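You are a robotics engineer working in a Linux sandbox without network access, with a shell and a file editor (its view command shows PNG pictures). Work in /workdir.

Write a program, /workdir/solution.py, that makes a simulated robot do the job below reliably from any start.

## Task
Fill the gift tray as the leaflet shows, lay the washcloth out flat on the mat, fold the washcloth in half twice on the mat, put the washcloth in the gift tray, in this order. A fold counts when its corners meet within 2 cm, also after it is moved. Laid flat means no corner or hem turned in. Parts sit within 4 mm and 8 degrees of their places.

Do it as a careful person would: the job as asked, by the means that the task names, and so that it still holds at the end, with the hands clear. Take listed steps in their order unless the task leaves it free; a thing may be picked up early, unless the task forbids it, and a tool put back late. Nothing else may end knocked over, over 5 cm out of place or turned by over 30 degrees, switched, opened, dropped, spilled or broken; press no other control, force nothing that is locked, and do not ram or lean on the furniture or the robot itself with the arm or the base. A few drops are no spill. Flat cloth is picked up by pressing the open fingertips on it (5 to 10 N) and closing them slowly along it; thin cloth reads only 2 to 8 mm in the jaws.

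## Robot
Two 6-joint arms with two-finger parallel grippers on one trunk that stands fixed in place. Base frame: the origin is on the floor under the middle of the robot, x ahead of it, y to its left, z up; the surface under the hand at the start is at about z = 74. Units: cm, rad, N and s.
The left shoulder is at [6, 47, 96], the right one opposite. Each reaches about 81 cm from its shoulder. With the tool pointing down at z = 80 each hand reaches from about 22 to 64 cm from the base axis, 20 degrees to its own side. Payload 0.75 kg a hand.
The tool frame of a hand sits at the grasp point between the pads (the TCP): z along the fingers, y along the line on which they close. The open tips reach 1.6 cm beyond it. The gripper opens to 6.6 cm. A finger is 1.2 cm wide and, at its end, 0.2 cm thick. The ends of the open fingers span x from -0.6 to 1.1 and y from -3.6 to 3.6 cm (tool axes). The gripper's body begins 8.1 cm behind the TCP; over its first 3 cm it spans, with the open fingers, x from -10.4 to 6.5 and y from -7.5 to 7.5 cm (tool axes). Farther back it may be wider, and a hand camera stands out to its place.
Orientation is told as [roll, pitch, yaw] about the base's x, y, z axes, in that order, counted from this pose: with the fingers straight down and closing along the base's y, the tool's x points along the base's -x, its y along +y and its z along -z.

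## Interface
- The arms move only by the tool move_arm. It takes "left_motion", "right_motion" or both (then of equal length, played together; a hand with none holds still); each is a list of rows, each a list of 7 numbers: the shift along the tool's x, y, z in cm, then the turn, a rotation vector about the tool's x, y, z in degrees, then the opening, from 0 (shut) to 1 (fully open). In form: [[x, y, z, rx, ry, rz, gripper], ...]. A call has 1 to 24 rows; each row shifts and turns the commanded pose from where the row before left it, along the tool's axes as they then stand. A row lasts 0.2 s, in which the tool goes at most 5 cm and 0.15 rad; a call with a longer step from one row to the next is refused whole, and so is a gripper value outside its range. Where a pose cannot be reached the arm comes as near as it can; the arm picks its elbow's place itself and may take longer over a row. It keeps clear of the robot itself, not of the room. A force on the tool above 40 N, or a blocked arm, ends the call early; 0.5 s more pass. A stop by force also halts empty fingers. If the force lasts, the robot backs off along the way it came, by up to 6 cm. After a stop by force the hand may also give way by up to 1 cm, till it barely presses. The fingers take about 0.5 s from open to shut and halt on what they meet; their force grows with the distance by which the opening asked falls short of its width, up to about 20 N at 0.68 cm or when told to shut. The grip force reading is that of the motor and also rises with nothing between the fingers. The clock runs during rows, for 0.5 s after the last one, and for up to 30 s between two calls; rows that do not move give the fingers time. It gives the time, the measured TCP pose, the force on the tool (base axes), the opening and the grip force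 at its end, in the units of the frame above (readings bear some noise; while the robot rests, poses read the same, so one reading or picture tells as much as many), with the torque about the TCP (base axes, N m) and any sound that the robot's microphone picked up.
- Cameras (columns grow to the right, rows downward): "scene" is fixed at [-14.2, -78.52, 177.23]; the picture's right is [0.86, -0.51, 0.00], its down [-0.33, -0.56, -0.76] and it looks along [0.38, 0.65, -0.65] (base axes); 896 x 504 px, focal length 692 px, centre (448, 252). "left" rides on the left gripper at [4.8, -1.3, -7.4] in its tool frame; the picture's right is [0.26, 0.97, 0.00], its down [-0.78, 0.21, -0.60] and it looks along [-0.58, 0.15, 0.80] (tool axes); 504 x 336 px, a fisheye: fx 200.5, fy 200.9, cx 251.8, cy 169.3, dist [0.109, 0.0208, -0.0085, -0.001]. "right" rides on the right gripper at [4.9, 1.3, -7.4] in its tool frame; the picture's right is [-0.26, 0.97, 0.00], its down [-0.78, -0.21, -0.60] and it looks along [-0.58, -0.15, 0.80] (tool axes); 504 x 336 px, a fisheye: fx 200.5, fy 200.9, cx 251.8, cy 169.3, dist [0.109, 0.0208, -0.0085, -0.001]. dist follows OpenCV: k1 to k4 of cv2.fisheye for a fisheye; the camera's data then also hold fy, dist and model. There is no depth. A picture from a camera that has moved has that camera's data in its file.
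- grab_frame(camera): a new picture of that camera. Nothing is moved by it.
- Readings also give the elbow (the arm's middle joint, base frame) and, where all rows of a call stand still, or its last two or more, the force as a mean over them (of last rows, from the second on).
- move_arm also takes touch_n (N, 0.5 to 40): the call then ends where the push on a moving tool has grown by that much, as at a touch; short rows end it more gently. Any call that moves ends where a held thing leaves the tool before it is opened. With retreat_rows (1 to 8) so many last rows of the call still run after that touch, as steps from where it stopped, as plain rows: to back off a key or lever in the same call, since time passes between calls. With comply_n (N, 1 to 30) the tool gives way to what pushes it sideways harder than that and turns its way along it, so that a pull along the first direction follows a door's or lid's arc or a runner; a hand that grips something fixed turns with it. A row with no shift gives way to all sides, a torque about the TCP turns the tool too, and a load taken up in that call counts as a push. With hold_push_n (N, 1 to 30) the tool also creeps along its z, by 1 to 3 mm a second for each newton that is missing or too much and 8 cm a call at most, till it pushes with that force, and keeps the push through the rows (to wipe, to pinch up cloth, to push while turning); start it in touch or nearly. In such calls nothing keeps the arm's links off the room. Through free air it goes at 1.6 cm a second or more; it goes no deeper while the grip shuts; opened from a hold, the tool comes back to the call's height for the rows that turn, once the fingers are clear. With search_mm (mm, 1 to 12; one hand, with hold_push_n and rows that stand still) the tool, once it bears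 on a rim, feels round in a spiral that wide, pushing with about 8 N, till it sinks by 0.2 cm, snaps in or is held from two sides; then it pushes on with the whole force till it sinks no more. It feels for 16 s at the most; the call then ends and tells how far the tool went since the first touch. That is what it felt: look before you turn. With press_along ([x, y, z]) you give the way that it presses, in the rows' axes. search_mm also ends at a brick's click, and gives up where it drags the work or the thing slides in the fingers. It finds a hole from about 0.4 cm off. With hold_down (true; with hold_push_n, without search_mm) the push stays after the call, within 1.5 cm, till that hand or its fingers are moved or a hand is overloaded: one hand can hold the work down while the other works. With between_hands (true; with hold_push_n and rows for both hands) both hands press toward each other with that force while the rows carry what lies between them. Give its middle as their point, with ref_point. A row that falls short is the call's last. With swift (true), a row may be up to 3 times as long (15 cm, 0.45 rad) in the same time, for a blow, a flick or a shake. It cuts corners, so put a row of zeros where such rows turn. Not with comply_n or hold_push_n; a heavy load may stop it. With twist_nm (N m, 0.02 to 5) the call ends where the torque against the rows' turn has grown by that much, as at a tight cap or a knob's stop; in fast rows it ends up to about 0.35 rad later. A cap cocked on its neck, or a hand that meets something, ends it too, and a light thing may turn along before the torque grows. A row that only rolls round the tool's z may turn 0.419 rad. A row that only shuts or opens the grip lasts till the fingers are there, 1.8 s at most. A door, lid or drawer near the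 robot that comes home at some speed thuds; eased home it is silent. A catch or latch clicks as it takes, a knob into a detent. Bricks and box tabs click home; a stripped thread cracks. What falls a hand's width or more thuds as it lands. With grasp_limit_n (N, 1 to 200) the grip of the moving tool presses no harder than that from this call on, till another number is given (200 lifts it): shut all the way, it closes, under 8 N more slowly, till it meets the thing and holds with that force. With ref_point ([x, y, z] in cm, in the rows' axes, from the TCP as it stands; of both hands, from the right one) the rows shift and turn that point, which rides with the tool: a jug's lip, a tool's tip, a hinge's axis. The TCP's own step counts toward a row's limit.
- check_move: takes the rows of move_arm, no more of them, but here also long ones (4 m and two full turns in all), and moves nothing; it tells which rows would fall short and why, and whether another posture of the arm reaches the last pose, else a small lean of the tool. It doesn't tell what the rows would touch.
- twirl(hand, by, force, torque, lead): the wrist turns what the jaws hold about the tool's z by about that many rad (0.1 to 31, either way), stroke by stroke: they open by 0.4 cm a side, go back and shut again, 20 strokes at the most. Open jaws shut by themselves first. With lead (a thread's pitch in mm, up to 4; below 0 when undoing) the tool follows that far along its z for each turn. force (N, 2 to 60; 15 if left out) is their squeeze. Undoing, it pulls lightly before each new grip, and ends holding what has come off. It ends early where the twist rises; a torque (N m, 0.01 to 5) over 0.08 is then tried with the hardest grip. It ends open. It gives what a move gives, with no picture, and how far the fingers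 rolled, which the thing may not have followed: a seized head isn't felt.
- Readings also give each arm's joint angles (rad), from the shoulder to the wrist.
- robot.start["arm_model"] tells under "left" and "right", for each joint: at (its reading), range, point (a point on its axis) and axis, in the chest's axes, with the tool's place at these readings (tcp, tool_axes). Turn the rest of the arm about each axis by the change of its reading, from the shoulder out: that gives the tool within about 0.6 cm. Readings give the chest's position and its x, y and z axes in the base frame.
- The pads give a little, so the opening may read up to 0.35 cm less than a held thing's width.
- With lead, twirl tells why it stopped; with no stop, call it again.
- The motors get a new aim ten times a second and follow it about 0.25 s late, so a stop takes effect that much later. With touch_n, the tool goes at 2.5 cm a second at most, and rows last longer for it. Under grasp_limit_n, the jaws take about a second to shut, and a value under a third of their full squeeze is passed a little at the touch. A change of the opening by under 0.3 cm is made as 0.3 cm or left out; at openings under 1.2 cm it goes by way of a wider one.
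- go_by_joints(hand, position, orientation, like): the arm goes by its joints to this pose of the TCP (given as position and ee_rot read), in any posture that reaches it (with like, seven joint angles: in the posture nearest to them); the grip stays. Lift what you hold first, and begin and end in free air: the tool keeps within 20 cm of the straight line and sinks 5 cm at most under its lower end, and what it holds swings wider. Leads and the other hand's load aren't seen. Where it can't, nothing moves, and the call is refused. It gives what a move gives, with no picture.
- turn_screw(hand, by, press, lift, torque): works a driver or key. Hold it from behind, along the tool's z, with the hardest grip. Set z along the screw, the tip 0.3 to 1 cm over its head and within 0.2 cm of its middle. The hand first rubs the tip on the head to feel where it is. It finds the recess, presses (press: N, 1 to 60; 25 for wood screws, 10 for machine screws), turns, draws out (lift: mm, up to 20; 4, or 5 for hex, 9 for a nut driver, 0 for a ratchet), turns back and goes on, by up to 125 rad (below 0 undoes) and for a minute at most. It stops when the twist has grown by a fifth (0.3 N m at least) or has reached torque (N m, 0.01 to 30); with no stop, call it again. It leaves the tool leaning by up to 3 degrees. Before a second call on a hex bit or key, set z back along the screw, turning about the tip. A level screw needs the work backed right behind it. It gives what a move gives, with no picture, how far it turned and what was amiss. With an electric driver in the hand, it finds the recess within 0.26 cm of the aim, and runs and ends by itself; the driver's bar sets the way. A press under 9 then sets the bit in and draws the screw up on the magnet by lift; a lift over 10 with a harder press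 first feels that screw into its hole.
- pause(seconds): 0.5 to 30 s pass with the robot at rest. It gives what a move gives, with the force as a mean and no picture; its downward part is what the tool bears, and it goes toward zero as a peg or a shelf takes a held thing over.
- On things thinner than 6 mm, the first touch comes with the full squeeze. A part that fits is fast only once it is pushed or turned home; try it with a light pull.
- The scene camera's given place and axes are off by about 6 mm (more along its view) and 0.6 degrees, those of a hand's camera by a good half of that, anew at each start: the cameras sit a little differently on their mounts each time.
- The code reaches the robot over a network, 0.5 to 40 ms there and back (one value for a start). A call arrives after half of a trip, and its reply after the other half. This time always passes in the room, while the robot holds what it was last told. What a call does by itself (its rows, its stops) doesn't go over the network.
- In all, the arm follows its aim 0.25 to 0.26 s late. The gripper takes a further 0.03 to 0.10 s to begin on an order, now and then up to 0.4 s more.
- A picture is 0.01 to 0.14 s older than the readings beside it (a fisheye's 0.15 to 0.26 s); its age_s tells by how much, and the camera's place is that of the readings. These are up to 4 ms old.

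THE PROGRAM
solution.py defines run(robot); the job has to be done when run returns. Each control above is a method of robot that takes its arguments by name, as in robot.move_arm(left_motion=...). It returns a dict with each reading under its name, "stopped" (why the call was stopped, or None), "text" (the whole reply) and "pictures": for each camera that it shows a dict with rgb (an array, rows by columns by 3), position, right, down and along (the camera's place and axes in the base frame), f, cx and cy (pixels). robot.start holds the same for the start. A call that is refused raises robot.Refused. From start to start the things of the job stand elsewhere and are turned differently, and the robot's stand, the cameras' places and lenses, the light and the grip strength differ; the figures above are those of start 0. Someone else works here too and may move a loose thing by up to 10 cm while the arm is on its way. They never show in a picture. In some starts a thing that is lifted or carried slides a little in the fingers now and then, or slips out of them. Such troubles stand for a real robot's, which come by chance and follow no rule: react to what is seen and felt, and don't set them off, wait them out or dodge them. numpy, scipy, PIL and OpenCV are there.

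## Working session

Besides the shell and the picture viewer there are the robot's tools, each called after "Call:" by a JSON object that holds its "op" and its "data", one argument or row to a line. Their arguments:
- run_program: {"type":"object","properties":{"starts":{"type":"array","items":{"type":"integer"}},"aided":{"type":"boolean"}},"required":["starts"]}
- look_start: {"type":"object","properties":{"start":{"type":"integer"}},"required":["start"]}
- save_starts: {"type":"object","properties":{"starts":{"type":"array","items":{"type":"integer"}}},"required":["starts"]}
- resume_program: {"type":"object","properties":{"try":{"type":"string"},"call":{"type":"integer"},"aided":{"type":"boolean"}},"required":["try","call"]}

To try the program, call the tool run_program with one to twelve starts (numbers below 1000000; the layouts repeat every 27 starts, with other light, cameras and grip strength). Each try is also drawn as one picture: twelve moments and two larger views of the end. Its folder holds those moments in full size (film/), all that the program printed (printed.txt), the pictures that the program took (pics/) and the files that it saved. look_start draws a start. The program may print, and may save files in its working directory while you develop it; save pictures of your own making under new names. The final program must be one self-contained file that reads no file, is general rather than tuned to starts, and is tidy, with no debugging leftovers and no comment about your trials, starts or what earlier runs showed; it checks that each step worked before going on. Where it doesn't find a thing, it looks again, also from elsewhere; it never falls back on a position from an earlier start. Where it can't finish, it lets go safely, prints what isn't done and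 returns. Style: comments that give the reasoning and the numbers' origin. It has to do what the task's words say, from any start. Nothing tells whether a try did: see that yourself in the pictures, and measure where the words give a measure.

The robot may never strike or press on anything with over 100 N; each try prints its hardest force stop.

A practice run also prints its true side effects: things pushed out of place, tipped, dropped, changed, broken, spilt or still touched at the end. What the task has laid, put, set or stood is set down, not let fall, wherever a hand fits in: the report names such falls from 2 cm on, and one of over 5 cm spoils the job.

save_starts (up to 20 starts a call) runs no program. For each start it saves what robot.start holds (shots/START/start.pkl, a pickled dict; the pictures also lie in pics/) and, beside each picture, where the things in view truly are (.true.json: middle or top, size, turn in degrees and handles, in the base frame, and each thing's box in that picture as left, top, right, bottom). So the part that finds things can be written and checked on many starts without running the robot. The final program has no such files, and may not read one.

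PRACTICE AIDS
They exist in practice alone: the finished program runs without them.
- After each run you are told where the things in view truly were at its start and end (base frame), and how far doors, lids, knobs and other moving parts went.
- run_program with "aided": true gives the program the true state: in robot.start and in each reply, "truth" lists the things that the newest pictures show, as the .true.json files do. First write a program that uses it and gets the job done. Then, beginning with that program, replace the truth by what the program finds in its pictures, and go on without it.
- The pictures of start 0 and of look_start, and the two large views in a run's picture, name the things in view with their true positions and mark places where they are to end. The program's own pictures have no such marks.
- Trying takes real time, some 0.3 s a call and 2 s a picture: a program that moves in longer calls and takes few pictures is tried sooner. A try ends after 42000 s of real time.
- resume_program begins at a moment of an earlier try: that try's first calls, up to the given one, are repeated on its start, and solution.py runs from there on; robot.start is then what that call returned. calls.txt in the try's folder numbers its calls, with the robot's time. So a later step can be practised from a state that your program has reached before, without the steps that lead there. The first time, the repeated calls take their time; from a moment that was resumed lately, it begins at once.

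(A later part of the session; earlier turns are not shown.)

```bash
cd /workdir && wc -l src/*.py && cat src/i_fold.py
```

```text
   441 src/a_core.py
   338 src/b_view.py
    97 src/c_shapes.py
   184 src/d_things.py
   493 src/e_bench.py
   310 src/f_tray.py
   110 src/g_outline.py
   108 src/h_layers.py
   334 src/h_spread.py
   193 src/i_fold.py
  2608 total


# ---------------------------------------------------------------------------
# Folding the cloth and putting it into the tray
# ---------------------------------------------------------------------------

AHEAD = np.array([1.0, 0.0, 0.0])
# The half that comes to lie on top has the shorter way, so the first fold's line lies
# a little nearer to it. The layers of a fold lie 0.6 cm apart, so the second fold leaves
# the inner one pi * 0.6 = 1.9 cm too long. A slant of the first fold moves half of that
# to the strip's other end, and the four corners then meet within 1.3 cm.
FOLD_SHIFT, FOLD_SKEW = -0.3, 0.36


def middles_of(corners):
    return (corners + np.roll(corners, 1, axis=0)) / 2


class Folder(Spreader):
    """A fold is made by pinching the cloth on the fold's line and lifting it, so that
    both halves hang down equally long, and laying it down trailing."""

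    def __init__(self, robot):
        super().__init__(robot)
        self.cloth_at, self.held, self.misses = None, [], 0
        self.chance = np.random.default_rng(0)

    def easiest_pinch(self, arm, point, closing, opening=PINCH):
        """Of the two yaws that close along a direction, the one with the more upright pose."""
        azimuth = arm.azimuth(point)
        yaws = sorted((azimuth + wrap(bearing(closing) + turn - azimuth) for turn in (90, -90)), key=lambda yaw: abs(yaw - azimuth))
        found = [(self.pinch_pose(arm, point, yaw, opening), yaw) for yaw in yaws]
        return min(((M, yaw) for M, yaw in found if M is not None), key=lambda pair: lean_of(pair[0]), default=None)

    def still_there(self, view, corners):
        """Whether a picture shows the cloth's edges within 0.8 cm of a figure's sides."""
        x, y, z, dx, dy, _ = polyline(corners, 1.0).T
        points, outward = np.c_[x, y, z], 0.8 * np.c_[dy, -dx, 0 * z]
        shown = (view.at(view.clear, points + outward) > 0.99) & (view.at(view.clear, points - outward) > 0.99)
        right = view.at(view.mask("cloth"), points - outward) - view.at(view.mask("cloth"), points + outward) > 0.5
        say("still there", shown.sum(), right[shown].mean() if shown.any() else None)
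        return shown.any() and right[shown].mean() > 0.6

    def pinch_on(self, targets, corners, opening=PINCH, depth=PRESS):
        self.go({arm: [self.above(arm, M)] for arm, M in targets.items()}, openings={arm: opening for arm in targets})
        if not self.still_there(self.look(next(iter(targets))), corners):
            raise Lost("the washcloth is no longer where it was")
        return self.press_and_close(targets, depth)

    def side_pinches(self, corners):
        """Poses and yaws for pinching both side hems on the line of the first fold, or None."""
        middles, plan = middles_of(corners), {}
        for arm in self.arms:
            k = np.argmax(arm.side * middles[:, 1])
            inward = unit(middles[k - 2] - middles[k])
            shift = FOLD_SHIFT + (FOLD_SKEW if arm is self.folding_arm() else -FOLD_SKEW)
            point = np.r_[(middles[k] + 1.5 * inward + shift * AHEAD)[:2], MAT_TOP + CLOTH_LAYER]
            plan[arm] = self.easiest_pinch(arm, point, np.cross(inward, UP))
        return plan if all(plan.values()) else None

    def take_sides(self, corners):
        """Pinches both side hems; returns the middle, span, swing and yaws of the hold."""
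        plan = self.side_pinches(corners)
        self.pinch_on({arm: M for arm, (M, _) in plan.items()}, corners)
        if min(arm.width for arm in self.arms) < CLOTH_LAYER:
            raise Lost("a hand missed the washcloth")
        left, right = (tips_of(M) for M, _ in plan.values())
        return (left + right) / 2, norm(left - right), wrap(bearing(left - right) - 90), {arm: yaw for arm, (_, yaw) in plan.items()}

    def slide(self, corners):
        """Slides the flat cloth to its place; it is stiff enough to be pushed."""
        middle, span, swing, yaws = self.take_sides(corners)
        self.cloth_at, self.held = self.cloth_centre(), []
        start = self.abreast(middle + 0.7 * UP, span, swing, yaws)
        end = self.abreast(self.cloth_at + 0.9 * UP, span, 0, {arm: yaw - swing for arm, yaw in yaws.items()})
        self.go({arm: start[arm] + end[arm] for arm in self.arms}, 5, free=False)
        self.release(self.arms)

    def spread(self):
        """Returns the corners of the cloth, once it lies flat on the mat."""
        best, stalled, slides = 0.0, 0, 0
        for _ in range(30):
            outline = self.find_cloth()
            corners = outline.box()[0]
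            flat = self.lies_flat(outline) and self.side_pinches(corners)
            if flat and self.on_mat(corners):
                return corners
            best, stalled = (outline.area, 0) if outline.area > best + 30 else (best, stalled + 1)
            try:
                slides = slides + 1 if flat and slides < 2 else 0
                if slides:
                    self.slide(corners)
                else:
                    self.lay_again(outline, stalled > 3 and best < 780)
                    self.misses = 0
                    if stalled > 3:
                        best, stalled = 0.0, 0
            except Lost as reason:
                say("LOST", reason)
                self.put_down()
        raise Trouble("the washcloth could not be laid out flat")

    def folding_arm(self):
        """The hand that makes the second fold, from its own side."""
        return self.nearest(self.mat[:3, 3])

    def fold_once(self, corners):
        middle, span, swing, yaws = self.take_sides(corners)
        length = CLOTH_SIDE / 2 - PINCH / 2
        lifts = [self.abreast(middle + height * UP, span, swing, yaws) for height in (3, length + 3)]
        self.go({arm: lifts[0][arm] + lifts[1][arm] for arm in self.arms}, 12, free=False)
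        # The strip ends as near to the folding hand as the mat and the robot's plate allow.
        x, y = self.mat[:2, 3]
        end = np.array([max(44, x - 2.5), np.clip(4.5 * self.folding_arm().side, y - 3.2, y + 3.2), MAT_TOP])
        holds = {arm: (arm.side * span / 2 * heading(90), yaws[arm] - swing) for arm in self.arms}
        self.cloth_at = end - 6 * AHEAD
        self.go(self.lay_paths(holds, end, AHEAD, length, 7), 12, free=False)
        self.release(self.arms, AHEAD)

    # ---- the second fold

    def corner_seen(self, arm, near, first, second, z):
        """The corner of the cloth near a point, where its edges face two directions:
        as far out as the layers reach within 5 cm of it."""
        outline = Outline([self.look(arm)], (near[:2] - 9, near[:2] + 9), z)
        spots = (outline.points[outline.real] - near) @ np.c_[first, second]
        if outline.area > 20 and len(spots) > 20:
            tip = spots[spots.sum(1).argmax()]
            reach = np.percentile(spots[norm(spots - tip) < 5], 90, axis=0)
            if norm(reach) < 5:
                return np.r_[(near + reach[0] * first + reach[1] * second)[:2], MAT_TOP]
        raise Lost("the washcloth is no longer where it was")

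    @staticmethod
    def scooping(arm, point, inward, tilt):
        """A pose whose jaws close along a direction, with the fingers tilted that way."""
        yaw = arm.azimuth(point) + wrap(bearing(inward) + 90 - arm.azimuth(point), 180)
        return arm.leaning(arm.hand(point, yaw, tilt, bearing(inward), TIPS), TIPS)

    @staticmethod
    def bearing_down(arm, M, opening, floor):
        """A pose lowered till the lower fingertip presses on a floor with about 10 N. Against
        a table the arm gives 1 cm to 22 N at 45 cm from its shoulder, and to 10 N at 58 cm."""
        lowest = apply(M, [[x, side * opening / 2, TIP] for x in (-0.1, 0.9) for side in (1, -1)])[:, 2].min()
        depth = np.clip(0.45 * (norm((M[:3, 3] - arm.shoulder)[:2]) / 45) ** 3, 0.35, 0.9)
        return raised(M, floor - depth - lowest)

    def fold_again(self, corners):
        """Takes both layers at one end of the strip, with the outer finger on the mat, and lays
        them on the other end. Returns the open corner and the directions that its edges face."""
        arm, inset, opening, outside, tilt = self.folding_arm(), 5.5, 4.6, 0.7, 11
        other, middles = self.other(arm), middles_of(corners)
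        k = np.argmax(arm.side * middles[:, 1])
        way = unit(middles[k - 2] - middles[k])
        out = arm.side * np.cross(way, UP)
        start, goal = (corners[np.argmax(corners @ (out + side * way))] for side in (-1, 1))
        watch = other.viewing(goal, 30, -other.side * 60, 12, 5)
        self.go({arm: [self.scooping(arm, start - 2 * out + 2 * way + 12 * UP, way, 0)], other: [watch]},
                openings={arm: opening, other: FULL_OPEN})
        start = self.corner_seen(arm, start, -way, out, MAT_TOP + 0.6)
        point = start - inset * out + (opening / 2 - outside) * way
        M = self.scooping(arm, point, way, tilt)
        self.stage("before", start=start, d=way, h=-out)
        self.go({arm: [raised(M, 3.0)]}, 15)
        self.go({arm: [raised(M, 2.0)]}, 5)
        self.go({arm: [self.bearing_down(arm, M, opening, MAT_TOP)]}, 4, free=False)
        self.stage("pressed")
        self.grip(arm, 0)
        self.stage("shut")
        self.go({arm: [self.scooping(arm, point + way + 4.5 * UP, way, tilt)]}, 8)
        self.stage("lifted")
        if arm.width < 1.5 * CLOTH_LAYER:
            raise Lost("the pinch did not take both layers")
        # The pinch has drawn the strip along by about 2 cm.
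        goal = self.corner_seen(other, goal - 2 * way, way, out, MAT_TOP + 0.7)
        self.stage("goal", goal=goal)
        self.make_way(other, pose(goal))
        steps = self.arc()
        end = goal - inset * out
        self.go({arm: [self.scooping(arm, end + along * way + height * UP, way, 0) for along, height in steps[:-1]]}, 9)
        self.stage("over")
        self.go({arm: [self.scooping(arm, end + steps[-1][0] * way + steps[-1][1] * UP, way, 0)]}, 5)
        self.stage("down")
        self.cloth_at = goal - 7.5 * (way + out)
        self.release([arm], way, 3.5)
        self.stage("released")
        return goal, way, out

    def arc(self):
        return (-21, 8), (-15, 10.5), (-7.9, 9.5), (-4.1, 6), (-2.6, 2.6)

    def stage(self, *a, **k):
        pass
```

```bash
cd /workdir && cat src/h_spread.py
```

```text
# ---------------------------------------------------------------------------
# Laying the cloth out flat
# ---------------------------------------------------------------------------

CLOTH_LAYER = 0.25   # one layer, as the jaws read it
HOVER = 11.0         # from this height the camera sees 4 cm round the fingertips' aim
PRESS = 0.8          # the arm gives by 1 cm to 8 N, so an aim this deep presses with 6 N
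PINCH = 4.0          # the opening before a pinch; it takes up about half as much cloth


def tips_of(M):
    return apply(M, TIPS)


def level(v):
    return np.asarray(v) * (1, 1, 0)


class Pinch:
    """A way to pinch a tip: the hand's yaw and pose, how far inside the tip it aims,
    and how many layers lie there."""

    def __init__(self, tip, yaw, inset, layers, tool, cost):
        self.tip, self.yaw, self.inset, self.layers, self.tool, self.cost = tip, yaw, inset, layers, tool, cost


class Spreader(Packer):
    """Cloth that hangs from two points has true corners lowest, and they come to lie
    free when it is laid down trailing. Hung from two neighbouring corners it is a flat
    sheet. So it is laid again and again, from the two tips that look most like these."""

    def cloth_centre(self):
        """Where the flat cloth is to lie: wholly on the mat, and else between the arms
        and 42 cm ahead, so that its near corners are clear of the robot's plate."""
        x, y = self.mat[:2, 3]
        return np.array([np.clip(42, x - 2.8, x + 2.4), np.clip(0, y - 3, y + 3), MAT_TOP])

    def clear_of_things(self, M, opening):
        """Inside the tray, whose place is known to 1 mm, the fingers may come nearer to things."""
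        margin = 0.25 if self.in_tray(tips_of(M)) else 0.8
        return not self.clashes(M, hand_solids(opening, margin), self.obstacles())

    def in_tray(self, points):
        return (np.abs(apply(inv(self.things[TRAY].pose), points) - CLOTH_PLACE)[..., :2] < 10).all()

    def hands_meet(self, tools):
        """Whether the hands come within 2 cm, along the line between them, if one or both go to new poses."""
        left, right = (tools.get(arm, arm.tool) for arm in self.arms)
        across = unit(level((left - right)[:3, 3]))
        return (apply(left, HAND_CORNERS) @ across).min() - (apply(right, HAND_CORNERS) @ across).max() < 2

    def go(self, paths, speed=25.0, **options):
        if not self.move_both(paths, speed, **options):
            raise Lost("a hand was stopped on its way")

    # ---- looking

    def see_cloth(self):
        """Pictures of the cloth's last place, from more sides till all its outline is seen."""
        centre, views = np.r_[self.cloth_at[:2], MAT_TOP], []
        arms = [arm for arm in self.arms if arm.side * centre[1] > -22]
        for arm in self.arms:
            self.rise(arm)
            if arm not in arms:
                self.make_way(arm, pose(centre))
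        for turn, ahead in ((90, 0), (0, -10), (0, 9)):
            poses = {arm: arm.viewing(centre + (ahead, 8 * arm.side * (len(arms) - 1), 0), 38, -arm.side * turn, 15, 7)
                     for arm in arms}
            poses = {arm: M for arm, M in poses.items() if M is not None}
            if poses:
                self.go({arm: [M] for arm, M in poses.items()}, openings={arm: FULL_OPEN for arm in poses})
                views += [self.look(arm) for arm in poses]
                outline = Outline(views, ((14, centre[1] - 32), (72, centre[1] + 32)))
                if len(views) > 1 and outline.real.all():
                    break
        return outline if views else None

    def find_cloth(self):
        """The cloth's outline. If it isn't where it was left, the whole table is searched."""
        for turn in (0, 60, None):
            outline = self.see_cloth()
            # Even heaped or folded twice it covers some 200 square cm.
            if outline and outline.area > 100 and outline.real.mean() > 0.8:
                self.cloth_at = outline.middle
                return outline
            if turn is not None:
                self.cloth_at = Outline(self.survey(turn), self.area()).middle
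        raise Trouble("the washcloth was not found")

    def on_mat(self, corners):
        return np.abs(apply(inv(self.mat), corners)[:, :2]).max() < MAT_HALF

    def lies_flat(self, outline):
        """A corner that is turned in strays from the square, and a hem shortens two sides."""
        corners, stray = outline.box()
        sides = norm(corners - np.roll(corners, 1, axis=0))
        say("flat?", sides, round(stray, 2), round(outline.area), corners[:, :2].ravel())
        return outline.real.mean() > 0.9 and stray < 0.9 and np.abs(sides - CLOTH_SIDE).max() < 1.2

    # ---- pinching

    def pinch_pose(self, arm, point, yaw, opening=PINCH):
        """The most upright pose with the fingertips on a point, or None. Both have to
        touch, so the hand may lean only about the line along which they close."""
        for tilt in sorted(range(-42, 43, 6), key=abs):
            M = Grip(point + UP * 0.6 * abs(np.sin(np.radians(tilt))), yaw + 90, 0, opening, tilt).tool
            if arm.can(raised(M, -PRESS), self.above(arm, M)) and self.clear_of_things(raised(M, 0.4), opening):
                # The wrist needs some roll left for the moves that follow.
                return M if abs(arm.solve(M)[5]) < 2.75 else None
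        return None

    @staticmethod
    def above(arm, M):
        return arm.leaning(backed(M, HOVER))

    def ground(self, point, layers=0):
        """The place under a point on the mat, the table or the tray's floor, or on cloth that lies there."""
        floor = TABLE + TRAY_FLOOR if self.in_tray(point) else self.floor(point)
        return np.r_[point[:2], floor + layers * CLOTH_LAYER]

    def pinches(self, arm, tip, layers=1):
        """The ways in which a hand can pinch a tip, best first. Closing along the tip's
        direction, one finger stays outside and the other draws the tip up between them.
        Closing across it, both have to stand on the cloth. After a miss they aim farther in.
        Of several layers they take the top one alone, if both stand well inside its edges."""
        found = []
        for turn in range(-180, 180, 30):
            across = abs(np.sin(np.radians(turn)))
            yaw, inset = bearing(tip.outward) + 90 + turn, 0.5 + 1.6 * across ** 2 + min(self.misses, 2)
            inset = inset if layers == 1 else 4.5 + across
            M = self.pinch_pose(arm, self.ground(tip.point - inset * tip.outward, layers), yaw)
            if M is not None:
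                yaw = arm.azimuth(tip.point) + wrap(yaw - arm.azimuth(tip.point))
                found.append(Pinch(tip, yaw, inset, layers, M, 0.5 * across ** 2 + lean_of(M) / 120))
        return sorted(found, key=lambda pinch: pinch.cost)

    def press_and_close(self, targets, depth=PRESS):
        """Presses open fingertips on the cloth and shuts them; returns where they came down."""
        self.go({arm: [backed(M, 1.6)] for arm, M in targets.items()}, 15)
        self.go({arm: [backed(M, 0.9)] for arm, M in targets.items()}, 5)
        self.go({arm: [raised(M, -depth)] for arm, M in targets.items()}, 4, free=False)
        places = {arm: tips_of(arm.tool) for arm in targets}
        forces = [arm.force.copy() for arm in targets]
        self.grip(list(targets), 0)
        say("pinch", *[f"{arm.name} off {places[arm] - tips_of(M)} F {f} w {arm.width} lean {lean_of(M):.0f}" for (arm, M), f in zip(targets.items(), forces)])
        return places

    def take_tip(self, arm, pinch):
        """From above a tip: sees where it now is, and pinches it."""
        before = pinch.tip
        outline = Outline([self.look(arm)], (before.point[:2] - 11, before.point[:2] + 11))
        # The other hand's pinch draws the cloth along by up to 4 cm. A mere hem is the last choice.
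        found = [(norm(tip.point - before.point) + extra, tip) for extra, tips in ((0, outline.tips()), (3.5, outline.hems(0.6)))
                 for tip in tips if tip.outward @ before.outward > 0.5]
        distance, tip = min(found, key=lambda pair: pair[0], default=(np.inf, None))
        if distance > 5.5:
            raise Lost("the cloth's tip is no longer where it was")
        say("tip moved", (tip.point - before.point)[:2], np.round(tip.angles))
        M = self.pinch_pose(arm, self.ground(tip.point - pinch.inset * tip.outward, pinch.layers), pinch.yaw)
        if M is None:
            options = [option for option in self.pinches(arm, tip, pinch.layers) if not self.hands_meet({arm: option.tool})]
            if not options:
                raise Lost("the cloth's tip is out of reach")
            M, pinch.yaw = options[0].tool, options[0].yaw
            self.go({arm: [self.above(arm, M)]})
        self.press_and_close({arm: M})
        if arm.width < CLOTH_LAYER / 2:
            self.misses += 1
            raise Lost(f"the {arm.name} hand missed the cloth")
        return tips_of(M)

    # ---- carrying

    @staticmethod
    def carrying(arm, point, yaw):
        return arm.reaching(point, yaw, 0, TIPS)

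    def lay_paths(self, holds, end, way, length, drag):
        """Paths that lay down cloth which hangs so long, with the hands ending round a point.
        `holds` gives each hand's offset and yaw. The hands advance by `drag` more than they sink,
        most of it while the lowest hem lands, so that it is swept back and not turned under."""
        steps = ((-length - drag, length + 2.5), (2.5 - length - drag / 3, length - 2.5), (-3, 3.2), (0, 1.0))
        return {arm: [self.carrying(arm, end + offset + along * way + height * UP, yaw) for along, height in steps]
                for arm, (offset, yaw) in holds.items()}

    def feasible(self, paths):
        return all(arm.can(*path) and all(self.clear_of_things(M, 3.0) for M in path[-2:]) for arm, path in paths.items())

    def release(self, arms, way=np.zeros(3), opening=3.0):
        """Opens the jaws and draws them off the way that the pinched part should fall."""
        self.grip(arms, opening)
        paths = {arm: [arm.leaning(shifted(arm.tool, way + height * UP), TIPS) for height in (2.5, 11)] for arm in arms}
        for arm, path in paths.items():
            if not arm.can(*path):
                path[:] = [backed(arm.tool, distance) for distance in (2.5, 11)]
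        self.move_both(paths, 12)

    def put_down(self):
        """After a mishap, lowers whatever cloth the hands hold before they let go."""
        arms = [arm for arm in self.arms if arm.opening == 0]
        holding = [arm for arm in arms if arm.width > CLOTH_LAYER / 2 and tips_of(arm.tool)[2] > MAT_TOP + 4]
        paths = {}
        for arm in holding:
            x, y = np.clip(tips_of(arm.tool)[:2], self.mat[:2, 3] - (8, 14), self.mat[:2, 3] + 14)
            paths[arm] = [self.carrying(arm, (x, y, MAT_TOP + 3), -arm.side * 45)]
        if paths:
            self.move_both(paths, 12)
        if arms:
            self.release(arms)

    # ---- laying it out with one hand

    def lane(self, arm):
        """Paths for trailing the cloth from one corner, 40 cm long, across free ground
        where both hands can reach it and as near to its place on the mat as that allows."""
        points, choices = self.obstacles()[::5, :2], []
        goal = self.cloth_centre()
        for x, y, turn in itertools.product((38, 41), np.arange(-12, 13, 3), (15, 30, 45)):
            way = heading(-arm.side * (90 + turn))
            end = np.array([x, y, MAT_TOP]) + 19 * way
            # The cloth is narrow at the hand, and 12 cm to either side farther back.
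            room = min(cdist([(end - back * way)[:2]], points).min() - width for back, width in ((0, 4), (15, 11), (27, 12), (39, 5)))
            choices.append((abs(y - goal[1] / 2) + turn / 10 + 3 * max(0.0, -room) + max(0.0, 31 - end[0]), len(choices), end, way))
        for _, _, end, way in sorted(choices):
            paths = self.lay_paths({arm: (0, -arm.side * 45)}, end, way, 37.5, 2)
            if self.feasible(paths):
                return paths, end, way
        raise Trouble("there is no room to lay the washcloth down")

    def lay_from_one(self, arm, pinch):
        paths, end, way = self.lane(arm)
        self.make_way(self.other(arm), pose((0, -arm.side * 30, 0)))
        self.go({arm: [self.above(arm, pinch.tool)]}, openings={arm: PINCH})
        point = self.take_tip(arm, pinch)
        # Straight up at first, so that the cloth is not dragged over its neighbours.
        heights = (3, 24, 41) if self.in_tray(point) else (3, 24)
        self.go({arm: [self.carrying(arm, point + UP * height, pinch.yaw) for height in heights]}, 15)
        self.cloth_at, self.held = end - 19 * way, [end]
        self.go(paths, 16)
        self.release([arm], way)

    # ---- laying it out with both hands

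    def pair_score(self, outline, first, second):
        """How much two tips look like neighbouring corners that have not just been tried."""
        distance = norm(first.point - second.point)
        crooked = min(sum(outline.bulge(a.index, b.index)) for a, b in ((first, second), (second, first)))
        hem = np.exp(-((distance - 29) / 3) ** 2 - (crooked / 3.5) ** 2)
        tried = sum(any(norm(tip.point - point) < 6 for point in self.held) for tip in (first, second))
        return (first.squareness + second.squareness + hem - 0.08 * max(0.0, 25 - distance, distance - 31)
                - (0, 0.15, 1.5)[tried])

    def best_pair(self, outline, tips, options):
        """Pinches for both hands, or None. The tips are to end side by side, and a hand that
        turns against that swing would leave a twist in the cloth."""
        best, chosen = 0.0, None
        pairs = [(self.pair_score(outline, left, right), left, right) for left, right in itertools.permutations(tips, 2)
                 if 19 < norm(left.point - right.point) < 38 and (left.point - right.point)[1] > -6]
        for score, left, right in sorted(pairs, key=lambda pair: -pair[0]):
            swing = wrap(90 - bearing(left.point - right.point))
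            if score <= best:
                break
            for pinches in itertools.product(options(self.left, left), options(self.right, right)):
                twists = sum(abs(pinch.yaw + swing + 90 * arm.side) > 90 for arm, pinch in zip(self.arms, pinches))
                value = score - sum(pinch.cost for pinch in pinches) / 2 - 0.25 * twists - abs(swing) / 400
                if value > best and not self.hands_meet({arm: pinch.tool for arm, pinch in zip(self.arms, pinches)}):
                    best, chosen = value, pinches
        say("pair", round(best, 2), *[f"{p.tip.point[:2]} sq {p.tip.squareness:.2f} cost {p.cost:.2f}" for p in chosen or ()])
        return chosen

    def abreast(self, middle, span, swing=0.0, yaws=None):
        """Both hands side by side round a point, their line turned by so many degrees."""
        return {arm: [self.carrying(arm, middle + arm.side * span / 2 * heading(90 + swing),
                                    yaws[arm] if yaws else -45 * arm.side)] for arm in self.arms}

    def span(self):
        return norm(tips_of(self.left.tool) - tips_of(self.right.tool))

    def stretch(self, middle, span):
        """Draws the hands apart till they fall short by 0.8 cm, which takes 3 N."""
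        while span < 33 and self.span() > span - 0.8:
            span = max(span + 2.0, 23.0)
            self.go(self.abreast(middle, span), 8, free=False)
            say("stretch", round(span, 1), round(self.span(), 2), self.left.force, self.right.force, self.left.width, self.right.width)
        return self.span() - 0.2

    def lay_from_two(self, pinches):
        pinches, points = dict(zip(self.arms, pinches)), {}
        self.go({arm: [self.above(arm, pinch.tool)] for arm, pinch in pinches.items()}, openings={arm: PINCH for arm in pinches})
        self.held = [pinch.tip.point for pinch in pinches.values()]
        # The tip that is harder to reach comes first, before it is drawn farther away.
        for arm, pinch in sorted(pinches.items(), key=lambda item: -lean_of(item[1].tool)):
            points[arm] = self.take_tip(arm, pinch)
            # A little slack lets the other pinch draw the cloth its way.
            slack = 1.2 * unit(pinches[self.other(arm)].tip.point - points[arm])
            self.go({arm: [self.carrying(arm, points[arm] + slack + 3 * UP, pinch.yaw)]}, 10)
        line = level(points[self.left] - points[self.right])
        centre, span, swing = self.cloth_centre(), norm(line) - 1.2, wrap(bearing(line) - 90)
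        start, top = sum(points.values()) / 2, centre + (-18, 0, 34)
        halfway = self.abreast((start + top) / 2 + 4 * UP, span, swing / 2,
                               {arm: (pinch.yaw - 45 * arm.side) / 2 for arm, pinch in pinches.items()})
        self.go({arm: halfway[arm] + path for arm, path in self.abreast(top, min(span, 33)).items()}, 16)
        span = self.stretch(top, min(span, 33))
        way = np.array([1.0, 0.0, 0.0])
        holds = {arm: (arm.side * span / 2 * heading(90), -45 * arm.side) for arm in self.arms}
        # The pinches have taken up 2.4 cm of the cloth.
        length = CLOTH_SIDE - 2.4
        end = centre + (length - CLOTH_SIDE / 2) * way
        self.cloth_at, self.held = centre, [end + offset + 2 * way for offset, _ in holds.values()]
        self.go(self.lay_paths(holds, end, way, length, 5), 14, free=False)
        self.release(self.arms, way)

    def lay_again(self, outline, tips, afresh=False, layers=1):
        """Lays the cloth down anew: from two of some tips if it can, or else from one.
        `afresh` asks for one that is no corner, since cloth that hangs from there opens."""
        known = {}

        def options(arm, tip):
            if (arm, tip.index) not in known:
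                known[arm, tip.index] = self.pinches(arm, tip, layers)
            return known[arm, tip.index]

        pair = None if afresh else self.best_pair(outline, tips, options)
        if pair:
            return self.lay_from_two(pair)
        tips = tips + outline.hems(8)
        for tip in sorted(tips, key=lambda tip: self.chance.uniform(0, 0.3 + self.misses) + tip.squareness * (1 if afresh else -1)):
            for arm in sorted(self.arms, key=lambda arm: -arm.side * tip.point[1]):
                if options(arm, tip):
                    say("one hand", arm.name, tip.point[:2], round(tip.squareness, 2))
                    return self.lay_from_one(arm, options(arm, tip)[0])
        raise Trouble("the washcloth lies out of reach")
```

```bash
cd /workdir && cat src/h_layers.py && cat src/g_outline.py
```

```text
# ---------------------------------------------------------------------------
# How the corners of the folded cloth lie on one another
# ---------------------------------------------------------------------------

NEAR_END, FAR_END, ON_MAT, IN_TRAY = range(4)   # both ends of the strip, then the packet in two places
# The layers of a fold lie 0.6 cm apart, so the second fold leaves the inner one pi * 0.6 =
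# 1.9 cm too long. A slant of the first fold moves half of that to the strip's other end.
# For that the upper layer stands out by this much at the near end, and short at the far one.
SKEW = np.array([1.1, -1.0])
FACING = np.array([heading(angle)[:2] for angle in (12, 34, 56, 78)])


class Corner:
    """An open corner of the folded cloth: the point of the floor where its outermost
    edges cross, and the two directions that they face."""

    def __init__(self, stage, point, first, second):
        self.stage, self.point, self.first, self.second = stage, point, first, second
        self.axes = np.c_[first, second, UP]

    def at(self, *offset):
        return self.point + self.axes @ offset

    def edge(self, view):
        """The points of a picture's outline round the corner, in its axes; None if they are hidden."""
        outline = Outline([view], (self.point[:2] - 11, self.point[:2] + 11), self.point[2], 0.08)
        spots = ((outline.points - self.point) @ self.axes)[:, :2]
        own = norm(spots - spots[spots.sum(1).argmax()]) < 3
        return spots[own] if outline.area > 20 and outline.real[own].all() else None

    def follow(self, view):
        """Moves the point to where a picture from above shows it."""
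        spots = self.edge(view)
        if spots is None or norm(spots.max(0)) > 5:
            raise Lost("the washcloth is no longer where it was")
        self.point = self.at(*spots.max(0), 0)

    def sight(self, view):
        """The camera's place, and how far out it sees the cloth reach in some directions."""
        spots = self.edge(view)
        return None if spots is None else ((view.eye - self.point) @ self.axes, (spots @ FACING.T).max(0))


class Layers:
    """The layers of plain cloth cannot be told apart in a picture, but its outline is seen to
    1 mm, and a slanted view shifts high corners against low ones. So many guesses are drawn from
    the way that folds scatter, and each wanders till it fits the outlines that have been seen."""

    def __init__(self, chance):
        self.chance, self.sights = chance, {}
        self.luck = chance.normal(size=(200, 31))

    @staticmethod
    def corners(luck):
        """For each stage the corners of all guesses, from the lowest layer up, in a Corner's axes."""
        wild = np.sinh(0.5 * luck) / 0.5   # big slips are less rare than a bell curve has them
        skew = SKEW + 0.7 * wild[:, :2]
        slide = (skew[:, :1] - skew[:, 1:]) / 3 + 0.35 * wild[:, 2:3] + 0.2 * wild[:, 3:5]
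        near, far = np.c_[-slide[:, 0], skew[:, 0]], np.c_[slide[:, 1], skew[:, 1]]
        upper, lower = near + (1.75, -0.5) + 0.3 * wild[:, 5:7], far + 0.12 * wild[:, 7:9]
        packet = np.stack([-lower, lower, upper, -upper], 1) / 2
        packet[:, 2:] += 0.5 * wild[:, None, 9:11]
        carried = packet + 0.28 * wild[:, 11:19].reshape(-1, 4, 2)
        places = np.hstack([np.stack([0 * near, near, 0 * far, far], 1), packet, carried])
        # Corners that do not lie on the floor float: by so much, give or take so much.
        usual, spread = np.array([(0.1, 0.4), (1.0, 0.7)] * 2 + [(0.1, 0.4), (0.7, 0.3), (1.1, 0.75), (2.3, 0.6)] * 2).T
        stages = np.split(np.dstack([places, np.maximum(0.3, usual + spread * luck[:, 19:])]), (2, 4, 8), axis=1)
        return [stage - stage.max(1, keepdims=True) * (1, 1, 0) for stage in stages]

    @staticmethod
    def misses(corners, sight):
        """How much farther than the guesses a picture shows the cloth to reach."""
        eye, reach = sight
        shadows = eye[:2] + (corners - eye)[..., :2] * eye[2] / (eye[2] - corners[..., 2:])
        return reach - (shadows @ FACING.T).max(1)

    def misfit(self, luck):
        """Minus the log of each guess's likelihood. A shift of all corners together is free."""
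        total, stages = 0.0, self.corners(luck)
        for stage, sights in self.sights.items():
            misses = np.stack([self.misses(stages[stage], sight) for sight in sights], 1)
            misses -= misses.mean(1, keepdims=True) @ FACING @ np.linalg.pinv(FACING)
            total = total + 4 * np.log1p((misses ** 2).mean(2) / 0.16 ** 2).sum(1)
        return total

    def sift(self):
        """Metropolis steps that keep the bell curve of the luck, at first with a lenient misfit."""
        misfit, shape = self.misfit(self.luck), self.luck.shape
        for leniency in np.maximum(np.geomspace(8, 0.125, 900), 1):
            share = self.chance.uniform(size=shape) ** 2 * (self.chance.uniform(size=shape) < 0.12)
            luck = np.sqrt(1 - share ** 2) * self.luck + share * self.chance.normal(size=shape)
            new = self.misfit(luck)
            better = new - misfit < leniency * self.chance.exponential(size=len(luck))
            self.luck[better], misfit[better] = luck[better], new[better]

    def middle(self, corner, view):
        """The point of the floor under the mean of a corner's layers, by a new picture from above."""
        corner.follow(view)
        corners = self.corners(self.luck)[corner.stage]
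        shift = np.linalg.pinv(FACING) @ self.misses(corners, corner.sight(view)).mean(0)
        return corner.at(*corners.mean((0, 1))[:2] + shift, 0)

    def odds(self):
        """The share of the guesses in which all corners meet within 2 cm, at every stage."""
        places = [corners[..., :2] for corners in self.corners(self.luck)]
        return np.all([norm(stage[:, None] - stage[:, :, None]).max((1, 2)) < 2 for stage in places], axis=0).mean()


# ---------------------------------------------------------------------------
# The cloth as seen from above
# ---------------------------------------------------------------------------

CLOTH_SIDE = 29.7   # measured on the flat cloth
CELL = 0.2          # the size of a pixel on the table, seen from 40 cm


def cloth_hull(views, area):
    """Points that all pictures show as cloth: the room that it may take."""
    layers = []
    for z in TABLE + np.array([0.5, 2.0, 3.5, 5.0]):
        grid = level_grid(*area, 1.0, z)
        seen, cloth = (sum(view.at(image(view), grid) for view in views) for image in
                       (lambda view: view.clear, lambda view: view.mask("cloth")))
        layers.append(grid[(seen > 1.5) & (cloth > 0.7 * seen)])
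    return np.vstack(layers)


class Tip:
    """A convex corner of the outline: its number on the outline, its place, the
    direction in which it points and its angles (degrees) at 2.5 and 6 cm from it."""

    def __init__(self, index, point, outward, angles):
        self.index, self.point, self.outward, self.angles = index, point, outward, angles
        # A true corner of the cloth is square at both distances.
        self.squareness = np.exp(-np.sum(((np.array(angles) - 90) / (28, 35)) ** 2))


class Outline:
    """The largest patch of a level plane that no picture shows as anything but cloth.
    A part that stands up hides ground from one side only, so two sides give its footprint."""

    def __init__(self, views, area, z=MAT_TOP + 0.25, cell=CELL):
        grid = level_grid(*area, cell, z)
        shown = np.array([view.at(view.clear, grid) > 0.99 for view in views])
        cloth = np.where(shown, [view.at(view.mask("cloth"), grid) for view in views], 1.0).min(0)
        seen = shown.any(0)
        patch = cv2.morphologyEx(np.uint8((cloth > 0.5) & seen), cv2.MORPH_CLOSE, disc(2))
        patch = cv2.morphologyEx(patch, cv2.MORPH_OPEN, disc(1))
        contours = cv2.findContours(patch, cv2.RETR_EXTERNAL, cv2.CHAIN_APPROX_NONE)[0]
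        contour = max(contours, key=cv2.contourArea, default=np.zeros((1, 1, 2), np.int32))
        self.area = cv2.contourArea(contour) * cell ** 2
        columns, rows = contour[:, 0].T
        # Evenly spaced points, anticlockwise, and whether the pictures show what lies beyond each.
        points = gaussian_filter1d(grid[rows, columns], 1.2, axis=0, mode="wrap")
        lengths = np.cumsum(norm(points - np.roll(points, 1, axis=0)))
        marks = np.arange(0, lengths[-1] + 1e-9, CELL)
        self.points = np.array([np.interp(marks, lengths, axis) for axis in points.T]).T
        open_view = cv2.erode(np.uint8(seen), disc(2), borderValue=0)
        self.real = np.interp(marks, lengths, open_view[rows, columns]) > 0.99
        self.middle = self.points.mean(0)

    def angles(self, distance):
        """The inner angle at each point, between the points so far before and after it."""
        before, after = (np.roll(self.points, int(way * distance / CELL), axis=0) - self.points for way in (1, -1))
        return np.degrees(np.arctan2(np.cross(after, before)[:, 2], (before * after).sum(1))) % 360, unit(unit(before) + unit(after))

    def tips(self):
        (near, inward), (far, _) = self.angles(2.5), self.angles(6.0)
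        span = int(2.5 / CELL)
        sharpest = minimum_filter1d(near, 2 * span + 1, mode="wrap")
        whole = minimum_filter1d(self.real, 2 * span + 1, mode="wrap")
        return [Tip(k, self.points[k], -inward[k], (near[k], far[k]))
                for k in np.flatnonzero((near == sharpest) & (near < 140) & whole)]

    def hems(self, step):
        """Points at even steps along the outline, as tips that are not square at all."""
        along = unit(np.roll(self.points, -8, axis=0) - np.roll(self.points, 8, axis=0))
        return [Tip(k, self.points[k], np.cross(along[k], UP), (180, 180))
                for k in range(0, len(self.points), int(step / CELL)) if self.real[k]]

    def bulge(self, first, second):
        """How far the outline stands out, and in, from the straight line between two of
        its points, going anticlockwise from the first."""
        part = np.roll(self.points, -first, axis=0)[:(second - first) % len(self.points) + 1]
        beside = np.cross(part - part[0], unit(part[-1] - part[0]))[:, 2]
        return beside.max(), -beside.min()

    def chord(self, outward, length):
        """The middle of the foremost line across a corner that is so long, and how far
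        behind the corner's tip it lies: half its length, if the corner is square and single."""
        aside = np.cross(UP, outward)
        points = self.points[np.argsort(-self.points @ outward)]
        low, high = np.minimum.accumulate(points @ aside), np.maximum.accumulate(points @ aside)
        k = np.argmax(high - low >= length)
        return points[k] + ((low[k] + high[k]) / 2 - points[k] @ aside) * aside, (points[0] - points[k]) @ outward

    def box(self):
        """The corners of the four-sided figure whose sides fit the outline, anticlockwise,
        and the farthest that the outline strays from it."""
        corners = cv2.boxPoints(cv2.minAreaRect(np.float32(self.points[:, :2]))).astype(float)
        corners = corners[np.argsort([bearing(corner - corners.mean(0)) for corner in corners])]
        points = self.points[:, :2]
        for _ in range(3):
            along = unit(np.roll(corners, -1, axis=0) - corners)
            normals = np.c_[along[:, 1], -along[:, 0]]
            beside = points @ normals.T - (corners * normals).sum(1)
            lines = []
            for side in range(4):
                own = points[(beside.argmax(1) == side) & self.real]
                own = own if len(own) > 5 else corners[[side, (side + 1) % 4]]
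                dx, dy, x, y = cv2.fitLine(np.float32(own), cv2.DIST_HUBER, 0.3, 0.01, 0.01).ravel()
                lines.append(np.cross([x, y, 1.0], [x + dx, y + dy, 1.0]))
            crossings = np.cross(np.roll(lines, 1, axis=0), lines)
            corners = crossings[:, :2] / np.where(np.abs(crossings[:, 2:]) < 1e-6, 1e-6, crossings[:, 2:])
        stray = max(np.abs(beside.max(1)).max(), cdist(corners, points).min(1).max() - 0.4)
        return np.c_[corners, np.full(4, self.points[0, 2])], stray
```

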